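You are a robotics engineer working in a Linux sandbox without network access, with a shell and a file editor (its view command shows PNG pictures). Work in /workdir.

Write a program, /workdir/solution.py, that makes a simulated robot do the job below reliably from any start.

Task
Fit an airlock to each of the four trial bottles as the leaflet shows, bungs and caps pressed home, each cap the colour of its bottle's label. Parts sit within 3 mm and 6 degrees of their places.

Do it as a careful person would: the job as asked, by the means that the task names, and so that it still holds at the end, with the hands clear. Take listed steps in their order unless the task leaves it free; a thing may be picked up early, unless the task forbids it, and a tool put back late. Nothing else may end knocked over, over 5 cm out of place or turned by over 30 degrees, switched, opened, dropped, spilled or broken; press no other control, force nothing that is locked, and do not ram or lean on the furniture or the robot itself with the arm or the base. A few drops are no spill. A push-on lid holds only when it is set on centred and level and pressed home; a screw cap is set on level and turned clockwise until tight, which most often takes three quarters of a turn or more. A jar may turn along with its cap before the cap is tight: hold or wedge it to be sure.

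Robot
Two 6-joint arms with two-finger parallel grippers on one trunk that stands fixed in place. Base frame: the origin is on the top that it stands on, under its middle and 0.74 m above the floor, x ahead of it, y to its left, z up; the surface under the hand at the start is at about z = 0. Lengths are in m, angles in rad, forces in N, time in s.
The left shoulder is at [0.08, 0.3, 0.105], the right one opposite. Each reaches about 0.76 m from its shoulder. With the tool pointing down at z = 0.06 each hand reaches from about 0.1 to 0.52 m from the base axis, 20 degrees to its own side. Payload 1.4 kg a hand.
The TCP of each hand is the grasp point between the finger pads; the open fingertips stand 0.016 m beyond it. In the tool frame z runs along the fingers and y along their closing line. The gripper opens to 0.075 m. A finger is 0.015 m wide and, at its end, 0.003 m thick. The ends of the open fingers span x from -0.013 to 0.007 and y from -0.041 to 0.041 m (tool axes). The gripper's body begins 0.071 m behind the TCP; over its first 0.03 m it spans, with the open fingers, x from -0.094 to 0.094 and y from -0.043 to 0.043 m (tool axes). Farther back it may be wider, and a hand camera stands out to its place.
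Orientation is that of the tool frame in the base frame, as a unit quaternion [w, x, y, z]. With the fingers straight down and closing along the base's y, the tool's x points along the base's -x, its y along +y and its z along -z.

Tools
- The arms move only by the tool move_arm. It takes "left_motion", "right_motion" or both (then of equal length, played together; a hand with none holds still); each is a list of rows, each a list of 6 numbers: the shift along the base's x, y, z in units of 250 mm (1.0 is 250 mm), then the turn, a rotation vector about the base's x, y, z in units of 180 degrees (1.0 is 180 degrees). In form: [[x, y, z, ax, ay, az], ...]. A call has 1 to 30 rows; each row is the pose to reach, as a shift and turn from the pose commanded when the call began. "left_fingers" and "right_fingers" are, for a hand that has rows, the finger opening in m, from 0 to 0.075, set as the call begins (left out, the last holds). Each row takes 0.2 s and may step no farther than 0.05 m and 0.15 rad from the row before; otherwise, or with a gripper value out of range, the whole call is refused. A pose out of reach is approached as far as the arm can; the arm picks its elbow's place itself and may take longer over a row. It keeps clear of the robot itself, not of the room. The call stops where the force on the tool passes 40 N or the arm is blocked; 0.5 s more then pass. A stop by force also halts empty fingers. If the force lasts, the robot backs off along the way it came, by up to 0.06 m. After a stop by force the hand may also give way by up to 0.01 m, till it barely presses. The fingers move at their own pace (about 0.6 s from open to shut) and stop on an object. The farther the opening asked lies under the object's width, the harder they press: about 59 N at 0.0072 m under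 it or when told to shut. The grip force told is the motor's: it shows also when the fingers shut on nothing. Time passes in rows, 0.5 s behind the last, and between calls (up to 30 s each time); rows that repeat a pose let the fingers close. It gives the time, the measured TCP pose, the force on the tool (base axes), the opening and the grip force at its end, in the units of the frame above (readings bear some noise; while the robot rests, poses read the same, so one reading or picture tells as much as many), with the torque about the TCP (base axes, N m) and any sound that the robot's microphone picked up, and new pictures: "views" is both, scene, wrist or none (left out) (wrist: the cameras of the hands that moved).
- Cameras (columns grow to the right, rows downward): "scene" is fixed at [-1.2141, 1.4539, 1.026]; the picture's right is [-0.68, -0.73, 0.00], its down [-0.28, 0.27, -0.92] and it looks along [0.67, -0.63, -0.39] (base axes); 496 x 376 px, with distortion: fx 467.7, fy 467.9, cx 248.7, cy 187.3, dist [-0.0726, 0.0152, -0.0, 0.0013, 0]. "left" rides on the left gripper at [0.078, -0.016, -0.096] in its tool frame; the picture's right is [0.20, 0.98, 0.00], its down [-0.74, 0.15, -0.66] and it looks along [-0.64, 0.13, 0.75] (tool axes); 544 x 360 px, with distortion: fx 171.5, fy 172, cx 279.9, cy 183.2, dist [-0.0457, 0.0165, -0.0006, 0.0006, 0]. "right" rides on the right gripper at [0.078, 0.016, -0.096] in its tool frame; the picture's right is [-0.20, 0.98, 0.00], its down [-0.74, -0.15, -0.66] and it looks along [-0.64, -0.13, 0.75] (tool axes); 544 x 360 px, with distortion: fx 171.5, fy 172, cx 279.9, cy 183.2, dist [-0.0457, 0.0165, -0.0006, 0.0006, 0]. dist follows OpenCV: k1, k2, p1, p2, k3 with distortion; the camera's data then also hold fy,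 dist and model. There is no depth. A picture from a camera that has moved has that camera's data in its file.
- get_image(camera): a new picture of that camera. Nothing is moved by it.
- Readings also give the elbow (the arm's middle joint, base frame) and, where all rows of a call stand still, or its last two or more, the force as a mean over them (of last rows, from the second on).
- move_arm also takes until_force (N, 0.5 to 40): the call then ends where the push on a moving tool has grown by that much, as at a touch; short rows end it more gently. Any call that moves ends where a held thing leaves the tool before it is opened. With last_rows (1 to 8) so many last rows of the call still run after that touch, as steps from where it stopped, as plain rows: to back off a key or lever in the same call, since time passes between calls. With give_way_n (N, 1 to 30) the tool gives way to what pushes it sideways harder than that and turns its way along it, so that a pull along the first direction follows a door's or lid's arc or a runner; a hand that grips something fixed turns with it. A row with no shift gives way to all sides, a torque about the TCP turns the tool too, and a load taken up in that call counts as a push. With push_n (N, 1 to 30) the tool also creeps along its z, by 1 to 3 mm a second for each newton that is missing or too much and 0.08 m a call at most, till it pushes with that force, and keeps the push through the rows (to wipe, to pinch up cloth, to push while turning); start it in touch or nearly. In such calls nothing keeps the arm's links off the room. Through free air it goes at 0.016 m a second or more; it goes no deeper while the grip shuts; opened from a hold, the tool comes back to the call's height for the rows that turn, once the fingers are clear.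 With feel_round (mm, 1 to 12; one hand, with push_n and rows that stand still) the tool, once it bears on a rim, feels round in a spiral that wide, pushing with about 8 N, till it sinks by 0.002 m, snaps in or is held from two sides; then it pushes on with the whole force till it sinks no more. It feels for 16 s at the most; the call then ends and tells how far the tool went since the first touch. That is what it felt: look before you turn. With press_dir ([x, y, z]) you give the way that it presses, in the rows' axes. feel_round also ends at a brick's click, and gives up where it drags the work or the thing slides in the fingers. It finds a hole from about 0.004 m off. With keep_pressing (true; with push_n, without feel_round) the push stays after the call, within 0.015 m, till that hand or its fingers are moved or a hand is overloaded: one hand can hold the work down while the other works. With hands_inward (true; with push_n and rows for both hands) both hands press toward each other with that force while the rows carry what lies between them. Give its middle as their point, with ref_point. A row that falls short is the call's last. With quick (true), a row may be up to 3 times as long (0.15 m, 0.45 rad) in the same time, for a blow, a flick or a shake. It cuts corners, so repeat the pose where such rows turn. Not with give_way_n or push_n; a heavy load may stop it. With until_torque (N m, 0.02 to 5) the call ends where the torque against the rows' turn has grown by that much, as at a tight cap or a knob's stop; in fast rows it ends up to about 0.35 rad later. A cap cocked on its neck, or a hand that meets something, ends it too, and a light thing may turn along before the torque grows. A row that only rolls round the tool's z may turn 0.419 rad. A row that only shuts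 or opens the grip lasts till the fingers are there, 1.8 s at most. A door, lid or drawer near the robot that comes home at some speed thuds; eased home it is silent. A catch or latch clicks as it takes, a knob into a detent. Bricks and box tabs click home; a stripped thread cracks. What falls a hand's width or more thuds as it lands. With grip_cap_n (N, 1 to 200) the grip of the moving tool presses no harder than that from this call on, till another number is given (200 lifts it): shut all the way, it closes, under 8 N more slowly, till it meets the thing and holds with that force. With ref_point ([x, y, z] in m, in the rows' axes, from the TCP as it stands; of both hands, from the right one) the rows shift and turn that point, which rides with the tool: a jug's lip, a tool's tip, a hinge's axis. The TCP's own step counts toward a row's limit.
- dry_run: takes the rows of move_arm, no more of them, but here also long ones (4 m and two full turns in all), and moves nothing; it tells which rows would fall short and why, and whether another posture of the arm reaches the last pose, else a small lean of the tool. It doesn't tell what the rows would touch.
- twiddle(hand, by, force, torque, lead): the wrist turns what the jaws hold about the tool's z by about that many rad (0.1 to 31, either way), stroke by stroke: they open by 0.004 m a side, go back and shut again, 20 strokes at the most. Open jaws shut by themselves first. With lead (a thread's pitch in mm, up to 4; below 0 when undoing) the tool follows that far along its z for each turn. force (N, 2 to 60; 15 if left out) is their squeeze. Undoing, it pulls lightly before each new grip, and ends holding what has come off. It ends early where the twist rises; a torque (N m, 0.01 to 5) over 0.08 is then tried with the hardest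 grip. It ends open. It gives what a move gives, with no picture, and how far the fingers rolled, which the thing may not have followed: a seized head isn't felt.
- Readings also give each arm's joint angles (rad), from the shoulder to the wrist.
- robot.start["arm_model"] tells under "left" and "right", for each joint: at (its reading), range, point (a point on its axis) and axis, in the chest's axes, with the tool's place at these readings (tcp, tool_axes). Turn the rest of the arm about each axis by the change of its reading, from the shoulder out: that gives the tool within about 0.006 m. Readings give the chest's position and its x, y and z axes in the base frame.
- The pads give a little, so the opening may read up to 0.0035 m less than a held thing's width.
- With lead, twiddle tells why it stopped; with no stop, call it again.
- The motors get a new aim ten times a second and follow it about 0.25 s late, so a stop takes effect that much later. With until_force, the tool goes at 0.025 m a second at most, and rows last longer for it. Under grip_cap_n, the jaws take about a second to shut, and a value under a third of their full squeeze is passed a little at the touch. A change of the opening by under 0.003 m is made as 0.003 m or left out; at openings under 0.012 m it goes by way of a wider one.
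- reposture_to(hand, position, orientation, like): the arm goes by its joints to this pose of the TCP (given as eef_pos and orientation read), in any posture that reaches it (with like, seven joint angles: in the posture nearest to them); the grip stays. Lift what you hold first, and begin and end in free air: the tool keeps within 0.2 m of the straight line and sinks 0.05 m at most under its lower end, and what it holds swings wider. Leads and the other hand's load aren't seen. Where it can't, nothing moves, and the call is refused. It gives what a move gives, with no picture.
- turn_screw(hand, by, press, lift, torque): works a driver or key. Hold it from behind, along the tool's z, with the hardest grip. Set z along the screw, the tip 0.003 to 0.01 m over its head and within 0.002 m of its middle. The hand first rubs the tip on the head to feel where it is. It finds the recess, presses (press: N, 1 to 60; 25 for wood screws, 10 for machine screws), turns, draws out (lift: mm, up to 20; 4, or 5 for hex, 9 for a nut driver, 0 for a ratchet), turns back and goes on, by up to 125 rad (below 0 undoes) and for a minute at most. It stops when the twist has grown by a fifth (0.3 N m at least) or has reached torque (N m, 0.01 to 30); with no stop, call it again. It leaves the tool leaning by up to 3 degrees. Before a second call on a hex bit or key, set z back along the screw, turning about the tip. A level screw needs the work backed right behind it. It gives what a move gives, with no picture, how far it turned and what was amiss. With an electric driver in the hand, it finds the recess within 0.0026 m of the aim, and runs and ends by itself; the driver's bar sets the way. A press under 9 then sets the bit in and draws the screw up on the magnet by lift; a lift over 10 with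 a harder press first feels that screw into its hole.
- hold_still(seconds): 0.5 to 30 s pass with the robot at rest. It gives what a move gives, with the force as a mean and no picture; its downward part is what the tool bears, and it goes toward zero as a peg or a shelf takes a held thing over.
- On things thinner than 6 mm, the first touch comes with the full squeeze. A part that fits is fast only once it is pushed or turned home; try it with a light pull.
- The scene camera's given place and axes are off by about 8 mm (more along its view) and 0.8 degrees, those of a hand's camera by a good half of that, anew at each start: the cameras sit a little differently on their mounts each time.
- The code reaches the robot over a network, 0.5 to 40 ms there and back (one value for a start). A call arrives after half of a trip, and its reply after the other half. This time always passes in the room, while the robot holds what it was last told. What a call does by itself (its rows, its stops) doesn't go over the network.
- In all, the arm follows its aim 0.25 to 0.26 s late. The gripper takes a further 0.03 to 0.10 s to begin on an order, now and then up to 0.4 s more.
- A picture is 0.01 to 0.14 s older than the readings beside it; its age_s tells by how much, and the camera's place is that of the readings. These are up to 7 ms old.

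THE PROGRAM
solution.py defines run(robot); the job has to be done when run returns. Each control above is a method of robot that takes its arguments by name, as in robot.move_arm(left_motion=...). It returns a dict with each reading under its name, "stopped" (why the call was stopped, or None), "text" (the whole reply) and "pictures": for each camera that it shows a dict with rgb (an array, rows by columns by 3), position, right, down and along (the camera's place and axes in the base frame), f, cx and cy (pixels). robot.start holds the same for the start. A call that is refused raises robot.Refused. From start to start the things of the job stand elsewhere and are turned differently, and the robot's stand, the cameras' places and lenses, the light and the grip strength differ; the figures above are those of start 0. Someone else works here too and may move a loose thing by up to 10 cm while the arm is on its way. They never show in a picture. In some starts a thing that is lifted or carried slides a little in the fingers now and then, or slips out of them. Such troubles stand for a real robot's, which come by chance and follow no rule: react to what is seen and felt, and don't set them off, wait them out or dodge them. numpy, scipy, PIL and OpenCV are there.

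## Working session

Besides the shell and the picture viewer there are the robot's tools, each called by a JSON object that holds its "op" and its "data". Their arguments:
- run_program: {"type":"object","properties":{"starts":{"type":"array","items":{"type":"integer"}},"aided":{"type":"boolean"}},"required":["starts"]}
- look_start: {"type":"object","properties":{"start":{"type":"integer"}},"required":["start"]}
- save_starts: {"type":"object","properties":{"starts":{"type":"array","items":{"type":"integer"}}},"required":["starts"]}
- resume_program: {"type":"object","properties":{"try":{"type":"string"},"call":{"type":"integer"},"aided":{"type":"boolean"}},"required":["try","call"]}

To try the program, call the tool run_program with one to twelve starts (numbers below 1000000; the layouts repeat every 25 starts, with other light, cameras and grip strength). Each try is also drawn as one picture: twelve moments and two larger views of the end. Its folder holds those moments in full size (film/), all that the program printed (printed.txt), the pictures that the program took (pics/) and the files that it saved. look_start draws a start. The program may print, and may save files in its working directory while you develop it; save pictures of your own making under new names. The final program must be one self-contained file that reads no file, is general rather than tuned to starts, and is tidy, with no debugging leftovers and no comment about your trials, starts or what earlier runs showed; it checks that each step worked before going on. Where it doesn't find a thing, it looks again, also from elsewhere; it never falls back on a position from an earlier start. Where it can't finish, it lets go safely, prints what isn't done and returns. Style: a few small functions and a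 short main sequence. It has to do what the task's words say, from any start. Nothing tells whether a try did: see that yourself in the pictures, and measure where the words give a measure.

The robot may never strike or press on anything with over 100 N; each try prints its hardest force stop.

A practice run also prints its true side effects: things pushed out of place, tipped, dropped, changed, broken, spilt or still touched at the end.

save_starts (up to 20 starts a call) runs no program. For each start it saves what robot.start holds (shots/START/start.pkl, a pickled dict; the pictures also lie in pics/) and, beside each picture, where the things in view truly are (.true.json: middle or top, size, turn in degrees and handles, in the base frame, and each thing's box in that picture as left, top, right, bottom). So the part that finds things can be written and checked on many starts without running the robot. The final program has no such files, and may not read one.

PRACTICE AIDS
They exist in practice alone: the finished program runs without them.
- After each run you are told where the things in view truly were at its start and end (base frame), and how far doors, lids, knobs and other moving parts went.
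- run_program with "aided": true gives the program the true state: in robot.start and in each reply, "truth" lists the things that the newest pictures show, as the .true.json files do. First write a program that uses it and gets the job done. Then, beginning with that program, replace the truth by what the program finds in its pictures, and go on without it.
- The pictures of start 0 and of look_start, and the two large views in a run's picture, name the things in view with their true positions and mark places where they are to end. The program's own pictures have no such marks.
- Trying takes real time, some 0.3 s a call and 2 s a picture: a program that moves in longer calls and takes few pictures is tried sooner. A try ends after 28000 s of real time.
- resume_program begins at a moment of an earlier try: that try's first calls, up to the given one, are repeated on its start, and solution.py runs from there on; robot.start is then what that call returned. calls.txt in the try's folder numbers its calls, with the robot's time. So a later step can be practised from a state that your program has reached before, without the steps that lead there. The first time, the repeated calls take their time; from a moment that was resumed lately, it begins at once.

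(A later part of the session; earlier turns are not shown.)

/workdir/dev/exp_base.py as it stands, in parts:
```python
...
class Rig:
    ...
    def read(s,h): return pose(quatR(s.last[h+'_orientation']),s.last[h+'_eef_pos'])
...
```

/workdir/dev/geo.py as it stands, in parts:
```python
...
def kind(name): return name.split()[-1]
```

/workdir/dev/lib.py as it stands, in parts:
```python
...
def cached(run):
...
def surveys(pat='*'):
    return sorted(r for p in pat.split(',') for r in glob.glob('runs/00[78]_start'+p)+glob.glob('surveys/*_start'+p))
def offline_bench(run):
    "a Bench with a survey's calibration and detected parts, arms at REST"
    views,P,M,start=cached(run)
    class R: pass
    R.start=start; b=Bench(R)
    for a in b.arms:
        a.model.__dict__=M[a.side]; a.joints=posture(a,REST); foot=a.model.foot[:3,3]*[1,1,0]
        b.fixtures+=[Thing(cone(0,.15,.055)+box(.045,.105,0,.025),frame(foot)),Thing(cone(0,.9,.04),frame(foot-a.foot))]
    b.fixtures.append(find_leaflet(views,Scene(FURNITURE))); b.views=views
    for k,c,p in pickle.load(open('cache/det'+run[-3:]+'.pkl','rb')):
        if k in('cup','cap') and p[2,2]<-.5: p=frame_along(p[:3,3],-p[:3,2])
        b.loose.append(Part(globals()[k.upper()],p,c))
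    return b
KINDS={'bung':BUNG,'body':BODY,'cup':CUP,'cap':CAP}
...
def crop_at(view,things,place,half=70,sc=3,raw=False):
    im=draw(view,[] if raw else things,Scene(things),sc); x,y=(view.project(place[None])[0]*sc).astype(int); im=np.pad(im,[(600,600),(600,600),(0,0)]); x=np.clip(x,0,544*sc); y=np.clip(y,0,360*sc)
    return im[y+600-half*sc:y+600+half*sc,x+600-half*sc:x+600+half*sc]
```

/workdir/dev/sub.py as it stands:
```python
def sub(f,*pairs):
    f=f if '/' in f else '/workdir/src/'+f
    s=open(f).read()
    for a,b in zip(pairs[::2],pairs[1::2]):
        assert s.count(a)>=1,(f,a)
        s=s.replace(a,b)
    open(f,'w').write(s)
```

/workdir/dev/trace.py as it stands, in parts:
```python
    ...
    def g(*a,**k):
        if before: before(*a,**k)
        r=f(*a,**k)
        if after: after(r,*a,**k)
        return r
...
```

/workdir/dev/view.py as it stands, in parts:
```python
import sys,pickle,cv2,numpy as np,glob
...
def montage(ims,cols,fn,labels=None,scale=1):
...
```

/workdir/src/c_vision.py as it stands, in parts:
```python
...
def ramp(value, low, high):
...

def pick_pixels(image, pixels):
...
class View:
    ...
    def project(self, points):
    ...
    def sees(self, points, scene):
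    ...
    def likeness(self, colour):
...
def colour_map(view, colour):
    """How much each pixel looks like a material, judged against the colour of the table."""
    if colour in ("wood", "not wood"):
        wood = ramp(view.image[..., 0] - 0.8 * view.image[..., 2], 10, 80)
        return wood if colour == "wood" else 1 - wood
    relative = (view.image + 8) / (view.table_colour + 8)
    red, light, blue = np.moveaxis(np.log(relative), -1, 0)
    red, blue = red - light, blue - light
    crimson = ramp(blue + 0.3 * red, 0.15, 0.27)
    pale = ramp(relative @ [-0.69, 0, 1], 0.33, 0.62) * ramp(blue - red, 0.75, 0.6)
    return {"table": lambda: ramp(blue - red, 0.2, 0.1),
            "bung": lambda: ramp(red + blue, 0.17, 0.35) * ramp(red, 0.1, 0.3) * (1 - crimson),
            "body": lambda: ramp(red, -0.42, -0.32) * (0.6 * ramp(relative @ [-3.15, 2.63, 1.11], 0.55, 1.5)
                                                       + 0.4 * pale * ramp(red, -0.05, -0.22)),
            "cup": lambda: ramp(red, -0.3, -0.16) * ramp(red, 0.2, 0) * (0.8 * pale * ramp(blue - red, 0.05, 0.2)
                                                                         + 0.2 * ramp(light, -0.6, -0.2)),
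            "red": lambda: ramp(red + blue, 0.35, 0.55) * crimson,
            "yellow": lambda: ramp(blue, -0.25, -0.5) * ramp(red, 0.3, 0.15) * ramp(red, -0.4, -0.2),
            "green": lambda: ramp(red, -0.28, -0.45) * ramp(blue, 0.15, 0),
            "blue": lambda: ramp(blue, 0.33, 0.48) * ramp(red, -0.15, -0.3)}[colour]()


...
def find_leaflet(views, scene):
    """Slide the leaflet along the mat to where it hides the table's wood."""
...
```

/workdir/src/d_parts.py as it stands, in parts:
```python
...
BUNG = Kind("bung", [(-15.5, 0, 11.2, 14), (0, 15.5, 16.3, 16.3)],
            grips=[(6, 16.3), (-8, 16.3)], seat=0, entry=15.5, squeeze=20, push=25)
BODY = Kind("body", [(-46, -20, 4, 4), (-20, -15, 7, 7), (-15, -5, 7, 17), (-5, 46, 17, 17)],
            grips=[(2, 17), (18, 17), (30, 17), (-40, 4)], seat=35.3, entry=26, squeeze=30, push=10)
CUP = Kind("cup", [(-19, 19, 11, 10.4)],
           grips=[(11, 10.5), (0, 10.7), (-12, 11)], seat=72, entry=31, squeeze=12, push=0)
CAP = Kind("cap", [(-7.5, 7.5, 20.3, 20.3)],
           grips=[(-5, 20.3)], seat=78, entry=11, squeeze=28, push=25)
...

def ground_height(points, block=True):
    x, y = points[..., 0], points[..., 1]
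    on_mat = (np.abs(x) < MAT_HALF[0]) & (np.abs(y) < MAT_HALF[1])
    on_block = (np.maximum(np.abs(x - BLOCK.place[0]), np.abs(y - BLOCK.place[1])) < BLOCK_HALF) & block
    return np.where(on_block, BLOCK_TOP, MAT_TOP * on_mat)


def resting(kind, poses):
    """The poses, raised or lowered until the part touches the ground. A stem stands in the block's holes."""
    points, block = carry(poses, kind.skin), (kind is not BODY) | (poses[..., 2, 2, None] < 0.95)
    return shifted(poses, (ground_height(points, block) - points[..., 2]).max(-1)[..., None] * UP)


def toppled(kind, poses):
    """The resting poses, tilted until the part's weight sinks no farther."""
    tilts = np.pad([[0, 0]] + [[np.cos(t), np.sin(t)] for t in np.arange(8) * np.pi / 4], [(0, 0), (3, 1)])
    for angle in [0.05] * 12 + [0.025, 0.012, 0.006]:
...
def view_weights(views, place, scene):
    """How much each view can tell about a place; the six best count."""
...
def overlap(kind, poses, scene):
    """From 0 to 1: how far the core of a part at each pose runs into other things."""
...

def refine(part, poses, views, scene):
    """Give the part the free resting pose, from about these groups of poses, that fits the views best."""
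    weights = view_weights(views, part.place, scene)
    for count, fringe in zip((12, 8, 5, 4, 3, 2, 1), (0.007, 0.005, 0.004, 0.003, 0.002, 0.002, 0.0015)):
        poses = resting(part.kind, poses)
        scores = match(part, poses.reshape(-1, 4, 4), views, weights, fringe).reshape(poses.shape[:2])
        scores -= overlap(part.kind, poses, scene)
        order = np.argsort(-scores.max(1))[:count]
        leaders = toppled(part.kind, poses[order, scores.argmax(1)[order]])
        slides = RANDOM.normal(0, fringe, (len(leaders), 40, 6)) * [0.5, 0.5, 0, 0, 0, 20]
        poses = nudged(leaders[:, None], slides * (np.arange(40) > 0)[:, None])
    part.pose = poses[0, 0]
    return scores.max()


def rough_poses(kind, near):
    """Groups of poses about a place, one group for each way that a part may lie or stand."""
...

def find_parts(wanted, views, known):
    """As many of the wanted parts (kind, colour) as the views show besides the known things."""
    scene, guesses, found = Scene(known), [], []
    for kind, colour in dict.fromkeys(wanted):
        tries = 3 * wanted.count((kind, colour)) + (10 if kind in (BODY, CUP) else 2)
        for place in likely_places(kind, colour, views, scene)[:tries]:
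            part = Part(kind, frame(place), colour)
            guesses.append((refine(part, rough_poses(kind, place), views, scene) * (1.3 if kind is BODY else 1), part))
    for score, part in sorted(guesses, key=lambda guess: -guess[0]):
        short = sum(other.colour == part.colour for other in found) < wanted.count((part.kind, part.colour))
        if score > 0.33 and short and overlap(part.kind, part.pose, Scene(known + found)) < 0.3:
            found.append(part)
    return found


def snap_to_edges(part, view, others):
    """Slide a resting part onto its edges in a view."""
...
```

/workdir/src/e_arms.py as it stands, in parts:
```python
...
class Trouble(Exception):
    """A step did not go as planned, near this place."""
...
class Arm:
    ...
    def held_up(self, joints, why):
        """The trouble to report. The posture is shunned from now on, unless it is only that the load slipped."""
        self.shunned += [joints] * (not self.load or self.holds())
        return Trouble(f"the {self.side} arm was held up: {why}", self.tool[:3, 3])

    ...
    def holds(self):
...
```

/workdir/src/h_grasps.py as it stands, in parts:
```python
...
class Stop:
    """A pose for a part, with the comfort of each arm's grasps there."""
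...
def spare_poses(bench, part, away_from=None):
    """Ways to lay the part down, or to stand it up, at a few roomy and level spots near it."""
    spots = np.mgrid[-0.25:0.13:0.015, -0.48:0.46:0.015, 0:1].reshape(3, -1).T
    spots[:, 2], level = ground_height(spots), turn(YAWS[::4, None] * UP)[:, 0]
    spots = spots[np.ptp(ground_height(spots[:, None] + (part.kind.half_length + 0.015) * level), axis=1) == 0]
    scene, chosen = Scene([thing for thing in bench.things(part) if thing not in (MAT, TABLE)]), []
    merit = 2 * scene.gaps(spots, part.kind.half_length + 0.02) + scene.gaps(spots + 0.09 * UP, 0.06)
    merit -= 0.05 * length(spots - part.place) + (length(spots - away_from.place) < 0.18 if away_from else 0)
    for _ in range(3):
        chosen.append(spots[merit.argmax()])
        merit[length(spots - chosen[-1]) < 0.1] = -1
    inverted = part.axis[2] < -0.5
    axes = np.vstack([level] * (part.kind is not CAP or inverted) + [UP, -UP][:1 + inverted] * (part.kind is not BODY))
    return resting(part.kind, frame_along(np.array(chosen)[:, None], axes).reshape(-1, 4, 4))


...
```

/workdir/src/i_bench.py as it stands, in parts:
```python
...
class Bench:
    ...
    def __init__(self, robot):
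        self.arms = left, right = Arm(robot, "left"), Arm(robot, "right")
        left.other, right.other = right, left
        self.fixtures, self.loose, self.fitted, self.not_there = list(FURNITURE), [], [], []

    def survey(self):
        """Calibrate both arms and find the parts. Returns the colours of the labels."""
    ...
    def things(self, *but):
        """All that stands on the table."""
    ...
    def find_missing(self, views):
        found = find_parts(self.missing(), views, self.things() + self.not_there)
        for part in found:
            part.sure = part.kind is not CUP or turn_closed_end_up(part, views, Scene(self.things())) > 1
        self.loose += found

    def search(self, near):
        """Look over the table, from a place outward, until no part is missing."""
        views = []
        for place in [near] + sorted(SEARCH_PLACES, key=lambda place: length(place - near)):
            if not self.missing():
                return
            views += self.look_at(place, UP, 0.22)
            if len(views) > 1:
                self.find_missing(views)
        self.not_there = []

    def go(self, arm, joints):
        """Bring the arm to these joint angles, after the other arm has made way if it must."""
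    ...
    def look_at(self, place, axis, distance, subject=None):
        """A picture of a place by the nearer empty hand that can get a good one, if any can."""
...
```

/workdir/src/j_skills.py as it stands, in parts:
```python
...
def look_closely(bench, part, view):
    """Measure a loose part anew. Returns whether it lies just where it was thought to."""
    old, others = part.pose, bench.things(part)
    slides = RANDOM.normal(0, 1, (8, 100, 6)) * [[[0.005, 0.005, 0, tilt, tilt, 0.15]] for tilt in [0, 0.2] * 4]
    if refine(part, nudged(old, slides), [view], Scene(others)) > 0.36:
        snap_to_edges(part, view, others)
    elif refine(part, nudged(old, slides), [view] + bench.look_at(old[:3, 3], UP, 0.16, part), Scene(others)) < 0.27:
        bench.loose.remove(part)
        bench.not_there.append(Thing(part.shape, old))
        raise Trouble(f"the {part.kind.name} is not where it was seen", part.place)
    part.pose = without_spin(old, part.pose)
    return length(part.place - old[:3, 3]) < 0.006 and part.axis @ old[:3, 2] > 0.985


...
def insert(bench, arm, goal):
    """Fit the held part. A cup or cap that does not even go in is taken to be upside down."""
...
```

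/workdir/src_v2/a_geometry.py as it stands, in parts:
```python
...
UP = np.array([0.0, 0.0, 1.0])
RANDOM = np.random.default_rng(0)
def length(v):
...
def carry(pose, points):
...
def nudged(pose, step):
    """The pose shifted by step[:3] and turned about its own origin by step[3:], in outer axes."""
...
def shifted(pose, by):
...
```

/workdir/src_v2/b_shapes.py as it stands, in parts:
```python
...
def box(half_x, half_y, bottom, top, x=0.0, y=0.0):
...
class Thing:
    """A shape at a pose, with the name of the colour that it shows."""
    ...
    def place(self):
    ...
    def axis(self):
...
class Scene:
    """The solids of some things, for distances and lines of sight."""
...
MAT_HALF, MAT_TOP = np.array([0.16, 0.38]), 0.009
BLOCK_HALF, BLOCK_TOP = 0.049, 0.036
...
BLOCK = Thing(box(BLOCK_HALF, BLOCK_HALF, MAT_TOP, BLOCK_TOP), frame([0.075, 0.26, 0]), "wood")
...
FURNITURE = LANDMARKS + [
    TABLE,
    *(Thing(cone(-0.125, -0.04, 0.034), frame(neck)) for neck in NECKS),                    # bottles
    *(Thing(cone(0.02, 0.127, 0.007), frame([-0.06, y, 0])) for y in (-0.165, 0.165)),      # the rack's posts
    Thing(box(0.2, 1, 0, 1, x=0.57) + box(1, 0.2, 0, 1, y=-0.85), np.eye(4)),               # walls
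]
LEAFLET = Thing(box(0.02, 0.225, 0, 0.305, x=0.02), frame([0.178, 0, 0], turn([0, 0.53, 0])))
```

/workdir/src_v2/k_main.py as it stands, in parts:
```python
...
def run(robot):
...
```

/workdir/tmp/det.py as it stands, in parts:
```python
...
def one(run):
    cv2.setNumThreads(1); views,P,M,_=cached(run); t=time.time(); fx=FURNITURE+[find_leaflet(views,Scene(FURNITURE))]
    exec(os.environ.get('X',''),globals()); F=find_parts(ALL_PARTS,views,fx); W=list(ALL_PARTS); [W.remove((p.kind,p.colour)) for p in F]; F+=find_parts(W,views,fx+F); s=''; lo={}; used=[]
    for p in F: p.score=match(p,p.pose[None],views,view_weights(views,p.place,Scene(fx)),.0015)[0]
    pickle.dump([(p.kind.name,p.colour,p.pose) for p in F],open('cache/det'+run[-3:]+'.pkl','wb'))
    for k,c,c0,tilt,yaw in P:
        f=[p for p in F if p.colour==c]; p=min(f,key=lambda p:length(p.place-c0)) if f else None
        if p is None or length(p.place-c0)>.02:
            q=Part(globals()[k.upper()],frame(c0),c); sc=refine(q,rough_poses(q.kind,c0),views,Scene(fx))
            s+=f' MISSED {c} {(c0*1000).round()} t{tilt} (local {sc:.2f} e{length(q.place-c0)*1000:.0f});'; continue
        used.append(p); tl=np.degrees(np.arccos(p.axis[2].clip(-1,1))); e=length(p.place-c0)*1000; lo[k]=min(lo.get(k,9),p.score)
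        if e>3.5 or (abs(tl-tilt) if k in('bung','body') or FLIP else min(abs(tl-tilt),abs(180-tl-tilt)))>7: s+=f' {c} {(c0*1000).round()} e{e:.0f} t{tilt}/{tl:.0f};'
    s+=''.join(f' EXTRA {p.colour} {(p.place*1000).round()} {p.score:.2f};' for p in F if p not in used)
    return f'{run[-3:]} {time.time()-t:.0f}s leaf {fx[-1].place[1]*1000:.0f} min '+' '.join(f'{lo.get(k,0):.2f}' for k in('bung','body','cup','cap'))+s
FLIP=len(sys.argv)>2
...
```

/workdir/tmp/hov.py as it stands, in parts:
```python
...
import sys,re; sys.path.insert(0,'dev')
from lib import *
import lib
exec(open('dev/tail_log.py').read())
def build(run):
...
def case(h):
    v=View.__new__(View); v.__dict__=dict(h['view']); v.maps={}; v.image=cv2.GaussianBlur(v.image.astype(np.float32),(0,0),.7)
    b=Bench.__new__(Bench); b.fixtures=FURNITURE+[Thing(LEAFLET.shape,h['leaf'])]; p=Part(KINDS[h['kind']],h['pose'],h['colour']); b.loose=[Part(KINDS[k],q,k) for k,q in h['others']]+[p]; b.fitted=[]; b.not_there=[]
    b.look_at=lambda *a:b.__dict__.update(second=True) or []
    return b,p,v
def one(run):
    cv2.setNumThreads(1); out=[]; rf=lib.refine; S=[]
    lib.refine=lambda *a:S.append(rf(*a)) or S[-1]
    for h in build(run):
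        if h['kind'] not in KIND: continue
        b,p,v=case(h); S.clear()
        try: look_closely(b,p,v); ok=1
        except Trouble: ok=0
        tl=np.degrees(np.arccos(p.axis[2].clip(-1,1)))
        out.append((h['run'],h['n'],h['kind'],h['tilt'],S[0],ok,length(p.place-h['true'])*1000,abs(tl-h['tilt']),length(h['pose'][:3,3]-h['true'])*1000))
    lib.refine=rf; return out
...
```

```bash
cd /workdir && PYTHONPATH=dev python3 - <<'E'
from sub import sub
sub('d_parts.py','''    x, y = points[..., 0], points[..., 1]
    on_mat = (np.abs(x) < MAT_HALF[0]) & (np.abs(y) < MAT_HALF[1])
    on_block = (np.maximum(np.abs(x - BLOCK.place[0]), np.abs(y - BLOCK.place[1])) < BLOCK_HALF) & block
''','''    """The height of what lies under the points. Edges are drawn in a little, for parts that lie up against them."""
    x, y = points[..., 0], points[..., 1]
    on_mat = (np.abs(x) < MAT_HALF[0] - 0.003) & (np.abs(y) < MAT_HALF[1] - 0.003)
    on_block = (np.maximum(np.abs(x - BLOCK.place[0]), np.abs(y - BLOCK.place[1])) < BLOCK_HALF - 0.003) & block
''')
E
cat > tmp/lv.py <<'E'
cm0=globals().get('cm0') or colour_map
def variant(lo,hi,w,wp):
    global colour_map
    def colour_map(view,colour):
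        if colour!='body': return cm0(view,colour)
        relative=(view.image+8)/(view.table_colour+8); red,light,blue=np.moveaxis(np.log(relative),-1,0); red,blue=red-light,blue-light
        pale=ramp(relative@[-0.69,0,1],.33,.62)*ramp(blue-red,.75,.6)
        return ramp(red,-.42,-.32)*(w*ramp(relative@[-3.15,2.63,1.11],lo,hi)+wp*pale*ramp(red,-.05,-.22))
E
python3 tmp/hov.py 022,020_start100 'body cup' '' "exec(open('tmp/lv.py').read());variant(.1,1.5,.88,.4)" "variant(.2,1.2,.8,.2)" "variant(.0,1.2,1,.3)" 2>&1 | cut -c1-300
```

```text
  body standing 10 score min/med 0.19 0.50 err med 1.9 rms 4.0 105/171:s0.50,e5,t0 118/166:s0.19,e10,t0 122/160:s0.50,e4,t0 GONE
  body lying 50 score min/med 0.20 0.54 err med 1.4 rms 2.4 118/306:s0.33,e10,t1 120/218:s0.45,e6,t0 124/221:s0.20,e7,t1 GONE 105/222:s0.03,d160,e140 118/300:s0.34,d228,e213 120/270:s0.38,d44,e43
  cup standing 44 score min/med 0.47 0.73 err med 1.9 rms 2.4 117/442:s0.48,e7,t0 122/324:s0.75,e4,t3 122/377:s0.53,e5,t0 124/316:s0.76,e4,t15 GONE
  cup lying 10 score min/med 0.54 0.77 err med 2.3 rms 3.1 114/411:s0.69,e6,t12 121/358:s0.80,e3,t2 122/402:s0.74,e4,t2 GONE
exec(open('tmp/lv.py').read());variant(.1,1.5,.88,.4)
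  body standing 10 score min/med 0.24 0.56 err med 2.3 rms 2.9 105/171:s0.53,e3,t0 118/166:s0.24,e5,t0 122/160:s0.56,e4,t0 GONE
  body lying 50 score min/med 0.20 0.61 err med 1.3 rms 3.5 118/306:s0.39,e18,t14 120/218:s0.52,e5,t0 124/221:s0.20,e14,t14 GONE 105/222:s0.06,d160,e161 118/300:s0.36,d228,e208 120/270:s0.51,d44,e43
  cup standing 44 score min/med 0.47 0.72 err med 1.9 rms 2.4 117/442:s0.48,e7,t0 122/324:s0.75,e4,t3 122/377:s0.53,e5,t0 124/316:s0.72,e4,t11 GONE
  cup lying 10 score min/med 0.54 0.77 err med 2.3 rms 3.1 114/411:s0.69,e6,t12 121/358:s0.79,e3,t2 122/402:s0.74,e4,t2 GONE
variant(.2,1.2,.8,.2)
  body standing 10 score min/med 0.26 0.57 err med 2.3 rms 2.7 118/166:s0.26,e5,t0 122/160:s0.58,e4,t0 GONE
  body lying 50 score min/med 0.30 0.64 err med 1.3 rms 4.6 118/306:s0.30,e29,t16 120/218:s0.56,e6,t0 124/221:s0.42,e7,t10 GONE 105/222:s0.06,d160,e160 118/300:s0.33,d228,e211 120/270:s0.52,d44,e43
  cup standing 44 score min/med 0.47 0.73 err med 1.9 rms 2.4 117/442:s0.48,e7,t0 122/324:s0.75,e4,t3 122/377:s0.53,e5,t0 124/316:s0.79,e3,t5 GONE
  cup lying 10 score min/med 0.54 0.77 err med 2.3 rms 3.1 114/411:s0.69,e6,t12 121/358:s0.80,e3,t2 122/402:s0.74,e4,t2 GONE
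variant(.0,1.2,1,.3)
  body standing 10 score min/med 0.27 0.60 err med 2.5 rms 2.8 118/166:s0.27,e5,t0 122/160:s0.61,e4,t0 GONE
  body lying 50 score min/med 0.24 0.66 err med 1.3 rms 2.6 118/306:s0.30,e14,t10 120/218:s0.58,e5,t0 124/221:s0.24,e6,t12 GONE 105/222:s0.07,d160,e160 118/300:s0.37,d228,e210 120/270:s0.55,d44,e43
  cup standing 44 score min/med 0.47 0.73 err med 1.9 rms 2.4 117/442:s0.48,e7,t0 122/324:s0.75,e4,t3 122/377:s0.53,e5,t0 124/316:s0.79,e3,t5 GONE
  cup lying 10 score min/med 0.54 0.77 err med 2.5 rms 3.1 114/411:s0.69,e6,t12 122/402:s0.74,e4,t2 GONE
```

```bash
cd /workdir && cat > tmp/hovs.py <<'E'
import sys; sys.path.insert(0,'tmp')
from hov import *
exec(os.environ.get('X',''),lib.__dict__); ims=[];lab=[]
for a in sys.argv[1:]:
    r,n=a.split('/'); h=next(h for h in build(glob.glob(f'runs/0[2-9][2-9]*_start{r}')[0] if '_' not in r else 'runs/'+r) if h['n']==int(n)); b,p,v=case(h)
    try: look_closely(b,p,v)
    except Trouble: pass
    im=crop_at(v,[p],h['true'],75,2); L=cv2.resize(cv2.getRectSubPix(v.likeness(p.colour),(150,150),tuple(map(float,v.project(h['true'])))),(300,300))
    ims+=[im,(L.clip(0,1)[...,None]*[255,255,255]).astype(np.uint8)]; lab+=[f"{a} t{h['tilt']}",str((h['true']*1000).round())]
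montage(ims,4,'tmp/m.png',lab,1)
E
X="exec(open('tmp/lv.py').read());variant(.0,1.2,1,.3)" python3 tmp/hovs.py 124/221 118/306 118/166 124/316 114/411 117/442 120/218 122/160
```

```text
(no output)
```

View /workdir/tmp/m.png

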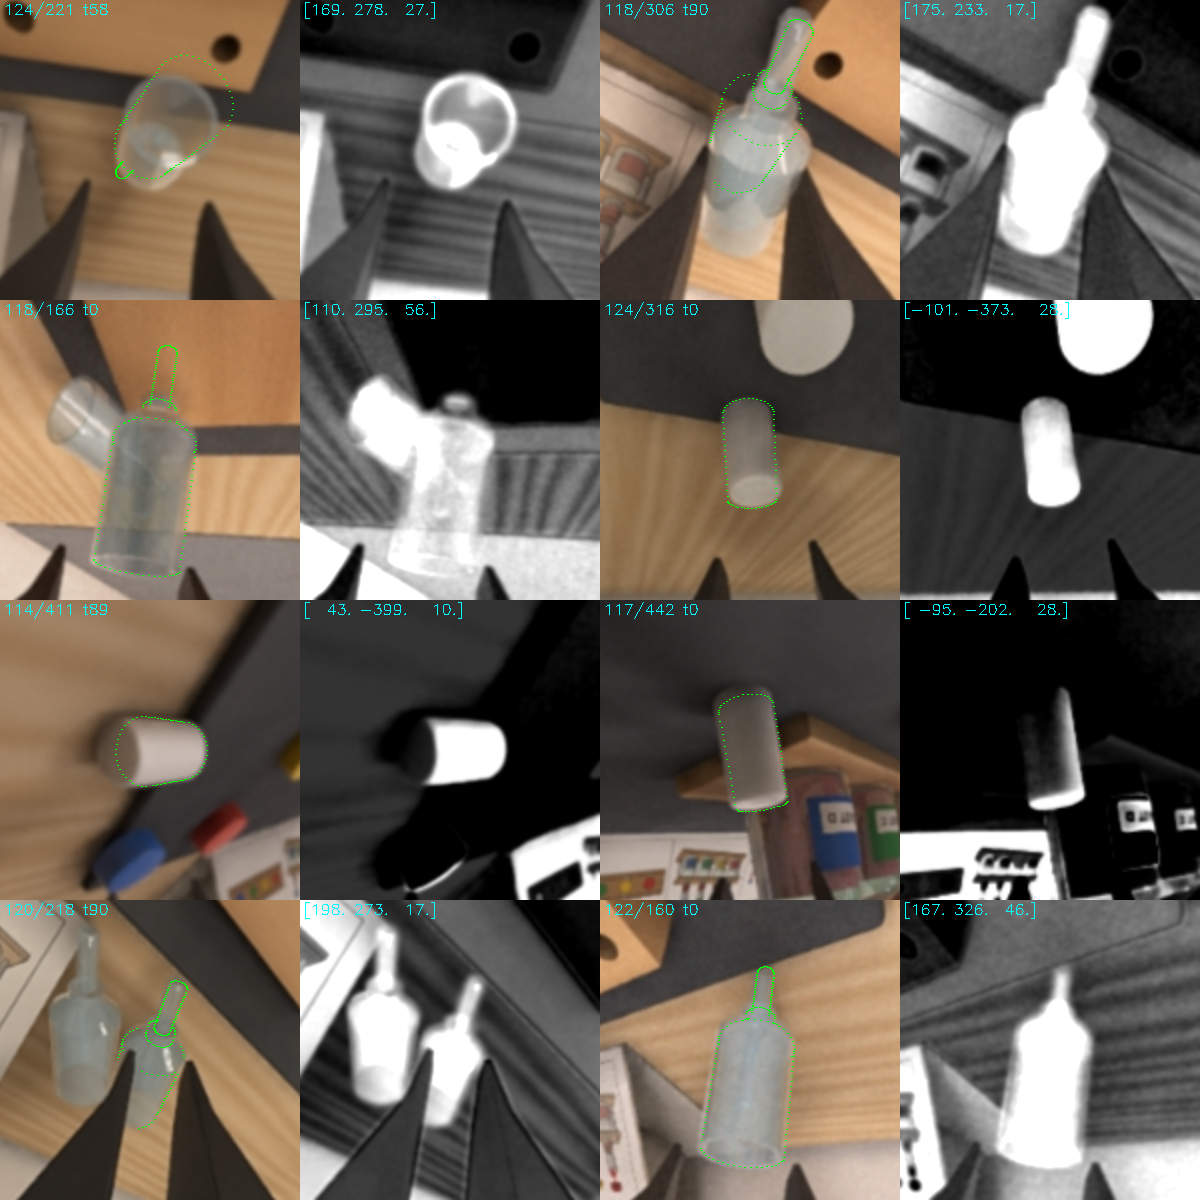

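```bash
cd /workdir && PYTHONPATH=dev python3 - <<'E'
from sub import sub
sub('d_parts.py','''def ground_height(points, block=True):
    """The height of what lies under the points. Edges are drawn in a little, for parts that lie up against them."""
    x, y = points[..., 0], points[..., 1]
    on_mat = (np.abs(x) < MAT_HALF[0] - 0.003) & (np.abs(y) < MAT_HALF[1] - 0.003)
    on_block = (np.maximum(np.abs(x - BLOCK.place[0]), np.abs(y - BLOCK.place[1])) < BLOCK_HALF - 0.003) & block
''','''def ground_height(points, block=True, inset=0.0):
    x, y = points[..., 0], points[..., 1]
    on_mat = (np.abs(x) < MAT_HALF[0] - inset) & (np.abs(y) < MAT_HALF[1] - inset)
    on_block = (np.maximum(np.abs(x - BLOCK.place[0]), np.abs(y - BLOCK.place[1])) < BLOCK_HALF) & block
''',
'''    """The poses, raised or lowered until the part touches the ground. A stem stands in the block's holes."""
    points, block = carry(poses, kind.skin), (kind is not BODY) | (poses[..., 2, 2, None] < 0.95)
    return shifted(poses, (ground_height(points, block) - points[..., 2]).max(-1)[..., None] * UP)
''','''    """The poses, raised or lowered until the part touches the ground.

    A body's stem stands in the block's holes. A cup that fell off the mat lies up against it, so it gets some leeway.
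    """
    points, rise = carry(poses, kind.skin), poses[..., 2, 2, None]
    ground = ground_height(points, (kind is not BODY) | (rise < 0.95), 0.004 * (kind is CUP) * (np.abs(rise) < 0.5))
    return shifted(poses, (ground - points[..., 2]).max(-1)[..., None] * UP)
''',
'''def refine(part, poses, views, scene):
    """Give the part the free resting pose, from about these groups of poses, that fits the views best."""
''','''def refine(part, poses, views, scene, tether=0):
    """Give the part the free resting pose, from about these groups of poses, that fits the views best.

    The tether is what each metre from its present place costs. Returns the score.
    """
''',
'''        scores -= overlap(part.kind, poses, scene)
''','''        scores -= overlap(part.kind, poses, scene) + tether * length(poses[..., :3, 3] - part.place)
''')
sub('j_skills.py','''[view], Scene(others)) > 0.36:''','''[view], Scene(others), TETHER) > 0.36:''','STRAY = ','TETHER = 0\nSTRAY = ')
E
V="exec(open('tmp/lv.py').read());variant(.0,1.2,1,.3)"; python3 tmp/hov.py 022,020_start100 'bung body cup cap' "$V" "TETHER=10" "TETHER=25" 2>&1 | cut -c1-250 | sed 's/GONE.*//'
```

```text
exec(open('tmp/lv.py').read());variant(.0,1.2,1,.3)
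  bung standing 38 score min/med 0.00 0.78 err med 1.4 rms 2.1 123/61:s0.79,e4,t0 123/117:s0.00,e8,t0 
  bung lying 13 score min/med 0.70 0.80 err med 1.2 rms 1.7 114/132:s0.76,e4,t2 
  body standing 10 score min/med 0.28 0.60 err med 2.6 rms 3.2 105/171:s0.55,e4,t0 118/166:s0.28,e6,t0 122/160:s0.61,e4,t0 
  body lying 50 score min/med 0.29 0.67 err med 1.3 rms 3.3 118/306:s0.29,e21,t16 
  cup standing 44 score min/med 0.47 0.73 err med 1.8 rms 2.3 117/442:s0.48,e7,t0 120/618:s0.64,e4,t0 122/324:s0.77,e3,t0 122/377:s0.53,e4,t0 
  cup lying 10 score min/med 0.55 0.78 err med 2.3 rms 2.9 114/411:s0.65,e6,t11 122/402:s0.75,e4,t2 
  cap standing 46 score min/med 0.54 0.85 err med 2.0 rms 2.4 105/486:s0.85,e5,t0 117/561:s0.54,e4,t0 122/430:s0.55,e5,t3 124/415:s0.85,e4,t0 124/467:s0.86,e4,t0 124/495:s0.86,e4,t0 
TETHER=10
  bung standing 38 score min/med -0.00 0.76 err med 1.3 rms 2.1 123/61:s0.76,e4,t0 123/117:s-0.00,e8,t0 
  bung lying 13 score min/med 0.68 0.79 err med 1.3 rms 1.7 114/132:s0.72,e4,t2 
  body standing 10 score min/med 0.21 0.59 err med 2.4 rms 3.0 118/166:s0.21,e6,t0 122/160:s0.59,e3,t0 
  body lying 50 score min/med 0.21 0.65 err med 1.3 rms 3.3 118/306:s0.21,e21,t16 
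  cup standing 44 score min/med 0.44 0.71 err med 1.7 rms 2.0 122/324:s0.74,e3,t0 122/377:s0.52,e5,t0 
  cup lying 10 score min/med 0.52 0.76 err med 2.0 rms 2.9 114/411:s0.61,e6,t12 122/402:s0.70,e4,t2 
  cap standing 46 score min/med 0.50 0.84 err med 2.0 rms 2.4 105/486:s0.82,e4,t0 117/561:s0.50,e4,t0 122/430:s0.74,e5,t4 124/415:s0.82,e4,t0 124/467:s0.84,e4,t0 124/495:s0.84,e4,t0 
TETHER=25
  bung standing 38 score min/med -0.00 0.73 err med 1.3 rms 2.1 123/61:s0.72,e4,t0 123/117:s-0.00,e8,t0 
  bung lying 13 score min/med 0.60 0.78 err med 1.1 rms 1.5 
  body standing 10 score min/med 0.17 0.58 err med 2.5 rms 3.0 118/166:s0.17,e6,t0 
  body lying 50 score min/med 0.19 0.63 err med 1.2 rms 3.4 117/306:s0.59,e5,t0 117/306:s0.59,e5,t0 117/306:s0.59,e5,t0 118/306:s0.19,e20,t16 
  cup standing 44 score min/med 0.33 0.69 err med 1.7 rms 2.0 122/324:s0.71,e3,t0 122/350:s0.33,e3,t0 122/377:s0.50,e5,t0 
  cup lying 10 score min/med 0.46 0.71 err med 1.5 rms 2.2 122/402:s0.63,e4,t2 
  cap standing 46 score min/med 0.44 0.82 err med 1.9 rms 2.3 105/486:s0.78,e4,t0 117/561:s0.44,e4,t0 122/430:s0.61,e5,t3 124/415:s0.77,e4,t0 124/467:s0.83,e4,t0 124/495:s0.81,e4,t0 
```

```bash
cd /workdir && PYTHONPATH=dev python3 - <<'E'
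from sub import sub
sub('c_vision.py','''            "body": lambda: ramp(red, -0.42, -0.32) * (0.6 * ramp(relative @ [-3.15, 2.63, 1.11], 0.55, 1.5)
                                                       + 0.4 * pale * ramp(red, -0.05, -0.22)),''','''            "body": lambda: ramp(red, -0.42, -0.32) * (ramp(relative @ [-3.15, 2.63, 1.11], 0, 1.2)
                                                       + 0.3 * pale * ramp(red, -0.05, -0.22)),''')
sub('j_skills.py','TETHER = 0\n','',
'''    slides = RANDOM.normal(0, 1, (8, 100, 6)) * [[[0.005, 0.005, 0, tilt, tilt, 0.15]] for tilt in [0, 0.2] * 4]
    if refine(part, nudged(old, slides), [view], Scene(others), TETHER) > 0.36:
        snap_to_edges(part, view, others)
    elif refine(part, nudged(old, slides), [view] + bench.look_at(old[:3, 3], UP, 0.16, part), Scene(others)) < 0.27:
        bench.loose.remove(part)
        bench.not_there.append(Thing(part.shape, old))
        raise Trouble(f"the {part.kind.name} is not where it was seen", part.place)
''','''    slides = RANDOM.normal(0, 1, (16, 49, 6)) * [[[0.005, 0.005, 0, tilt, tilt, 0.15]] for tilt in [0, 0.2] * 8]
    if refine(part, nudged(old, slides), [view], Scene(others), tether=10) > 0.4:
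        snap_to_edges(part, view, others)
    else:
        part.pose, views = old, [view] + bench.look_at(old[:3, 3], UP, 0.16, part)
        poses = np.concatenate([nudged(old, slides), rough_poses(part.kind, part.place)])
        if refine(part, poses, views, Scene(others), tether=5) < 0.27 * bench.strictness:
            bench.loose.remove(part)
            bench.not_there.append(Thing(part.shape, old))
            raise Trouble(f"the {part.kind.name} is not where it was seen", old[:3, 3])
''')
sub('d_parts.py','def find_parts(wanted, views, known):','def find_parts(wanted, views, known, least_score):','score > 0.33 and','score > least_score and')
sub('i_bench.py','self.things() + self.not_there)','self.things() + self.not_there, 0.33 * self.strictness)',
'''        self.fixtures, self.loose, self.fitted, self.not_there = list(FURNITURE), [], [], []
''','''        self.fixtures, self.loose, self.fitted, self.not_there = list(FURNITURE), [], [], []
        self.strictness = 1.0       # lowered whenever a whole search fails
''','''        self.not_there = []

''','''        self.not_there, self.strictness = [], 0.85 * self.strictness

''')
E
sed -i 's/find_parts(ALL_PARTS,views,fx)/find_parts(ALL_PARTS,views,fx,.33)/; s/find_parts(W,views,fx+F)/find_parts(W,views,fx+F,.33)/' tmp/det.py
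sed -i 's/b.not_there=\[\]/b.not_there=[]; b.strictness=1/; s/lambda \*a:S.append(rf(\*a))/lambda *a,**k:S.append(rf(*a,**k))/' tmp/hov.py
python3 - <<'E'
s=open('/workdir/tmp/det.py').read()
s=s.replace("    return f'{run[-3:]}","    for k in ('body','cup'):\n        rf=lib.refine; G=[]; lib.refine=lambda p,*a:G.append((rf(p,*a),p)) or G[-1][0]; find_parts([(KINDS[k],k)],views,fx+F,9); lib.refine=rf\n        g=max(G,key=lambda g:g[0],default=(0,))\n        if g[0]>.2: s+=f' ghost {k} {g[0]:.2f}{(g[1].place*1000).round()}'\n    return f'{run[-3:]}").replace("from lib import *","from lib import *\nimport lib").replace('e>3.5','e>4.5')
open('/workdir/tmp/det.py','w').write(s)
E
time python3 tmp/det.py '*' | cut -c1-230
```

```text
100 17s leaf 0 min 0.68 0.64 0.66 0.52 ghost body 0.28[205. 280.  17.] ghost cup 0.25[-141. -177.   20.]
101 15s leaf 50 min 0.71 0.44 0.47 0.56 ghost body 0.21[-272.  565.   17.]
103 16s leaf 0 min 0.79 0.63 0.66 0.70 ghost body 0.26[183. 163.  17.] ghost cup 0.20[-113. -308.   28.]
105 16s leaf 0 min 0.70 0.43 0.67 0.62 ghost body 0.23[ 34. 261.  55.] ghost cup 0.20[-125. -161.   28.]
102 16s leaf 0 min 0.69 0.47 0.65 0.58 ghost body 0.22[ 171. -165.   19.] ghost cup 0.24[ 18. 384.  17.]
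104 16s leaf 0 min 0.78 0.53 0.49 0.64 ghost cup 0.21[ 172. -190.   14.]
106 16s leaf -5 min 0.73 0.58 0.65 0.64 ghost body 0.26[130. 310.  51.] ghost cup 0.23[-156.  388.   14.]
107 16s leaf 0 min 0.41 0.46 0.45 0.50 ghost cup 0.22[ 174. -190.   11.]
108 16s leaf 0 min 0.71 0.42 0.49 0.60 red [  40. -365.   17.] e5 t0/0; ghost body 0.29[-53. 571.  17.] ghost cup 0.23[ 174. -190.   12.]
109 15s leaf 0 min 0.74 0.61 0.59 0.57 ghost body 0.28[183. 164.  17.] ghost cup 0.23[ -51. -262.   28.]
110 15s leaf 0 min 0.57 0.49 0.60 0.50 ghost body 0.27[-323.  563.   17.] ghost cup 0.22[ -98. -423.   11.]
111 15s leaf 0 min 0.67 0.52 0.62 0.61 ghost body 0.26[-51. 315.  55.] ghost cup 0.22[174. -18.  11.]
112 15s leaf 0 min 0.62 0.49 0.71 0.63 ghost body 0.34[193. 255.  17.] ghost cup 0.24[179.  51.  11.]
113 15s leaf 5 min 0.67 0.40 0.55 0.56 ghost body 0.21[ 131. -380.   26.] ghost cup 0.46[ 130. -390.   14.]
114 15s leaf 0 min 0.69 0.49 0.50 0.53 ghost body 0.27[183. 163.  17.] ghost cup 0.26[-129.  405.   19.]
115 15s leaf -105 min 0.72 0.48 0.55 0.66 body [221. 332.  17.] e5 t90/90; ghost body 0.25[-323.  521.   17.]
116 15s leaf -20 min 0.62 0.50 0.66 0.52 ghost body 0.33[135. 277.  46.] ghost cup 0.21[-101. -349.   20.]
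117 15s leaf 15 min 0.73 0.47 0.58 0.56 ghost body 0.21[-272.  562.   17.]
118 14s leaf 0 min 0.70 0.40 0.63 0.72 ghost body 0.27[-304.  564.   17.]
119 15s leaf 0 min 0.68 0.64 0.70 0.56 ghost body 0.27[-319.  563.   17.] ghost cup 0.24[   6. -217.   28.]
120 18s leaf 0 min 0.74 0.51 0.57 0.68 ghost body 0.23[-336.  556.   17.] ghost cup 0.21[172. 138.  14.]
121 16s leaf 0 min 0.70 0.52 0.57 0.69 ghost body 0.28[ 33. 388.  23.] ghost cup 0.26[-150. -190.   28.]
122 15s leaf 10 min 0.75 0.54 0.42 0.53 cup [-126. -303.   28.] e6 t0/180; cup [  67. -378.   28.] e5 t0/180; cup [ -33. -244.   28.] e5 t0/180; red [  79. -220.   17.] e5 t0/0; ghost body 0.27[-326.  518.   17.] ghost cup 0.32[ -
123 15s leaf 0 min 0.69 0.52 0.69 0.51 ghost body 0.26[  72. -342.   55.] ghost cup 0.25[180.  18.  11.]
124 15s leaf 0 min 0.70 0.57 0.71 0.47 ghost body 0.21[120. 315.  52.] ghost cup 0.22[180.  15.  11.]
real	3m22.284s
user	6m18.906s
sys	0m7.292s
```

```bash
cd /workdir && PYTHONPATH=dev python3 - <<'E'
from sub import sub
sub('d_parts.py',' * (1.3 if kind is BODY else 1), part))',', part))')
E
sed -i "s/    for k,c,p in pickle.load(open('cache\/det'+run\[-3:\]+'.pkl','rb')):/&/" dev/lib.py; time timeout 570 python3 tmp/plan.py '10[1245],109,111,114,118,12[012]' | cut -c1-260
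```

```text
101 27s | l30:98 l30:98 l30:98 l30:98 | l30:98 l30:98 l-45:92 l-80:36 | r45:90 r45:89 r-80:32> r55:76 r-100:31> r55:76 | r35:95 r35:95 l35:95 l40:93
105 11s | r30:97 l30:98 l30:96 l90:75 | l45:93 l-55:89 l30:84 l-80:53 | r45:90 r45:90 r45:90 r45:90 | r35:95 r35:95 r35:94 r40:93
102 21s | r25:96 l30:98 l30:98 l-30:98 | l40:95 l-60:84 l-60:85 l120:35> l-60:87 | r45:90 r45:90 r45:90 r70:28> r60:75 | r35:95 r35:95 r35:95 r45:91
104 22s | l40:94 l30:98 l35:92 l-70:81 | r-50:91 l70:83 l100:58 l-100:48> l-45:93 | r45:90 r45:90 r45:90 r-50:28> r60:75 | r35:95 r40:93 r35:95 r40:93
109 19s | l30:98 l30:98 l30:98 l-130:16> l-60:86 | l-45:92 l-45:89 l80:80 l110:47> l50:90 | l45:90 r45:90 r45:90 r90:41 | r35:95 r35:95 r40:93 r50:68
111 27s | l30:97 l50:88 l-80:45> l70:80 l100:36> l70:83 | l80:80 l70:84 l100:74 l90:58 | r45:90 r45:89 r80:54 r-100:35> r60:75 | r35:95 r35:95 r35:95 r40:93
114 20s | l30:98 l30:98 l30:98 l-50:88 | l35:97 l80:77 r-60:54 l100s:28> l55:89 | r45:90 r45:90 r-60:39 r-90:32> r60:75 | r35:95 r35:95 r40:93 r50:59
118 22s | l40:95 l30:98 l30:97 l30:97 | l45:93 l80:80 l100:73 l100s:12> l55:89 | r45:90 r45:90 r45:89 r-90:33> r55:76 | r35:95 r35:95 r35:95 r40:93
120 35s | l30:98 l30:98 l30:97 l-80:29> l-45:92 | l-60:87 l90:65 l100s:16> l70:84 NONE[210. 235.  17.] | r45:90 l45:90 l45:90 r-55:31> r70:74 | r40:79 r40:93 r50:90 r60:84
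121 32s | l35:96 l30:98 l30:98 r-80:23> l90:76 | l40:95 l30:98 l70:84 l90:60 | r45:90 l55:88 r-80:40> r60:75 r-90:31> r60:75 | r45:91 r35:95 r35:95 r40:93multiprocessing.pool.RemoteTraceback: 
"""
Traceback (most recent call last):
  File "/workdir/tmp/plan.py", line 14, in one
    try: m=plan(b,parts,goal)
           ~~~~^^^^^^^^^^^^^^
  File "/workdir/src/h_grasps.py", line 99, in plan
    move = best_of([move] + [detour(bench, part, end) for part in parts])
                             ~~~~~~^^^^^^^^^^^^^^^^^^
  File "/workdir/src/h_grasps.py", line 80, in detour
    for stop in (Stop(bench, part, pose) for pose in spare_poses(bench, part, away_from)):
                                                     ~~~~~~~~~~~^^^^^^^^^^^^^^^^^^^^^^^^
  File "/workdir/src/h_grasps.py", line 73, in spare_poses
    axes = np.vstack([level] * (part.kind is not CAP or inverted) + [UP, -UP][:1 + inverted] * (part.kind is not BODY))
                     ~~~~~~~~^~~~~~~~~~~~~~~~~~~~~~~~~~~~~~~~~~~~
TypeError: can't multiply sequence by non-int of type 'numpy.bool'
"""

The above exception was the direct cause of the following exception:

Traceback (most recent call last):
  File "/workdir/tmp/plan.py", line 27, in <module>
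    for s in Pool(2).imap(one,surveys(sys.argv[1])): print(s,flush=True)
             ~~~~~~~~~~~~^^^^^^^^^^^^^^^^^^^^^^^^^^
TypeError: can't multiply sequence by non-int of type 'numpy.bool'

real	2m14.657s
user	4m8.758s
sys	0m13.697s
```

```bash
cd /workdir && PYTHONPATH=dev python3 - <<'E'
from sub import sub
sub('h_grasps.py','''    inverted = part.axis[2] < -0.5
    axes = np.vstack([level] * (part.kind is not CAP or inverted) + [UP, -UP][:1 + inverted] * (part.kind is not BODY))
''','''    if part.kind is BODY:
        axes = level
    elif part.axis[2] < -0.5:
        axes = np.vstack([level, UP, -UP])
    else:
        axes = UP[None] if part.kind is CAP else np.vstack([level, UP])
''')
sub('e_arms.py','''        self.shunned += [joints] * (not self.load or self.holds())
''','''        if not self.load or self.holds():
            self.shunned.append(joints)
''')
E
grep -n '\] \* (\|\* keep' src/*.py | cut -c1-170; cat > tmp/l120.py <<'E'
import sys; sys.path.insert(0,'dev')
from lib import *
run=surveys('120')[0]; b=offline_bench(run); V=b.views; p=min(b.loose,key=lambda p:length(p.place-[.21,.235,.017])); leaf=b.fixtures[-1]
ims=[]
for i in np.argsort(-view_weights(V,p.place,Scene(FURNITURE)))[:6]: ims.append(crop_at(V[i],[p,leaf],p.place+[0,-.02,.03],110,2))
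montage(ims,3,'tmp/m.png'); print(p.place*1000,p.axis)
b.loose=[q for q in b.loose if q is p or q.kind not in (BODY,BUNG)]
for hw,th in ((.225,.02),(.218,.02),(.218,.004),(.212,.004)):
    b.fixtures[-1]=Thing(box(th,hw,0,.305,x=th),leaf.pose); s=Stop(b,p,p.pose); print(hw,th,s.ease.max((2,3)))
E
python3 tmp/l120.py
```

```text
src/c_vision.py:202:        self.records += fresh * keep
src/d_parts.py:175:    votes = np.max([colour_votes(colour, grid + rise * UP, views) for rise in [0] + [0.04] * (kind is BODY)], 0)
src/e_arms.py:83:        samples = tool_at(start + np.linspace(0, 1, 21)[:, None] * (joints - start))
src/e_arms.py:86:        aims = tool_at(start + np.append(eased(count), 1)[:, None] * (joints - start))
src/e_arms.py:136:        return not self.send(tool_at(start + np.append(eased(count), 1)[:, None] * (end - start)))
src/f_routes.py:11:    joints = starts[:, None] + share[:, None] * (ends - starts)[:, None]
[210.11 235.16  17.  ] [0.85 0.53 0.  ]
0.225 0.02 [[0. 0. 0. 0.]
 [0. 0. 0. 0.]]
0.218 0.02 [[0. 0. 0. 0.]
 [0. 0. 0. 0.]]
0.218 0.004 [[0. 0. 0. 0.]
 [0. 0. 0. 0.]]
0.212 0.004 [[0.   0.   0.26 0.  ]
 [0.   0.   0.   0.  ]]
```

View /workdir/tmp/m.png

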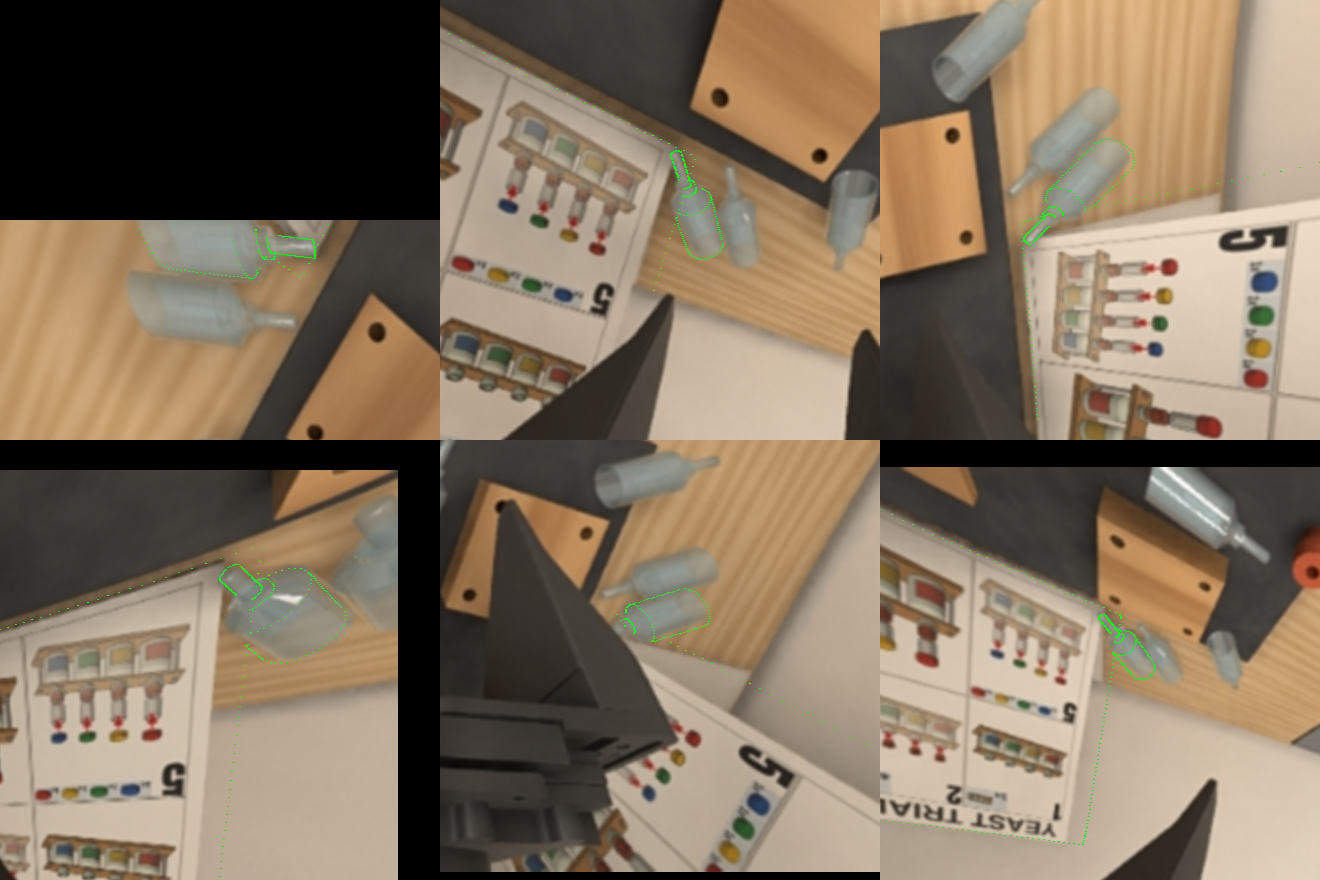

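```bash
cd /workdir && cat > tmp/leaf3.py <<'E'
import sys; sys.path.insert(0,'dev')
from lib import *
for run in surveys(sys.argv[1]):
    views,P,M,_=cached(run); S=Scene(FURNITURE); y0=find_leaflet(views,S).place[1]; s=f'{run[-3:]} {y0*1000:.0f}'
    for side in (1,-1):
        ys=y0+side*np.arange(.185,.24,.001); best=[]
        for dx in (0,.004,.008,.012):
            pts=carry(LEAFLET.pose,np.array([[[dx,y,z] for z in np.arange(.01,.2,.005)] for y in ys])); tot=0; n=0.1
            for v in views:
                px=v.project(pts); w=v.sees(pts.reshape(-1,3),S).reshape(pts.shape[:2]).all(0)*ramp(length(pts[25]-v.eye),.5,.15); im=pick_pixels(v.image,px)
                tot=tot+(np.tanh(length(im[2:]-im[:-2])/15)*w).sum(1); n+=w.sum()
            c=tot/n; best.append((c.max(),dx,ys[1+c.argmax()]))
        b=max(best); s+=f' | {b[2]*1000:.0f} dx{b[1]*1000:.0f} {b[0]:.2f}'
    print(s)
E
python3 tmp/leaf3.py '*'
```

```text
100 0 | 206 dx8 0.89 | -206 dx4 0.89
101 50 | 264 dx0 0.93 | -155 dx0 0.98
103 0 | 210 dx0 0.84 | -209 dx0 0.89
105 0 | 209 dx0 0.92 | -208 dx4 0.81
102 0 | 205 dx8 0.89 | -209 dx0 0.94
104 0 | 209 dx0 0.97 | -208 dx4 0.84
106 -5 | 205 dx8 0.86 | -212 dx4 0.98
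107 0 | 210 dx0 0.81 | -208 dx0 0.98
108 0 | 208 dx8 0.80 | -199 dx8 0.89
109 0 | 209 dx0 0.79 | -208 dx0 0.91
110 0 | 209 dx0 0.92 | -209 dx0 0.96
111 0 | 210 dx0 0.84 | -205 dx4 0.93
112 0 | 208 dx0 0.97 | -208 dx0 0.89
113 5 | 213 dx0 0.96 | -206 dx4 1.00
114 0 | 210 dx0 0.81 | -207 dx0 0.99
115 -105 | 97 dx4 0.95 | -320 dx4 0.96
116 -20 | 193 dx4 0.92 | -228 dx0 0.99
117 15 | 224 dx0 0.96 | -194 dx0 0.99
118 0 | 210 dx0 0.97 | -209 dx0 0.97
119 0 | 208 dx0 0.94 | -210 dx0 0.91
120 0 | 201 dx0 0.76 | -207 dx0 0.84
121 0 | 209 dx0 0.88 | -208 dx4 0.95
122 10 | 218 dx0 0.99 | -199 dx0 1.00
123 0 | 208 dx0 0.96 | -209 dx0 0.95
124 0 | 209 dx0 0.93 | -212 dx0 0.82
```

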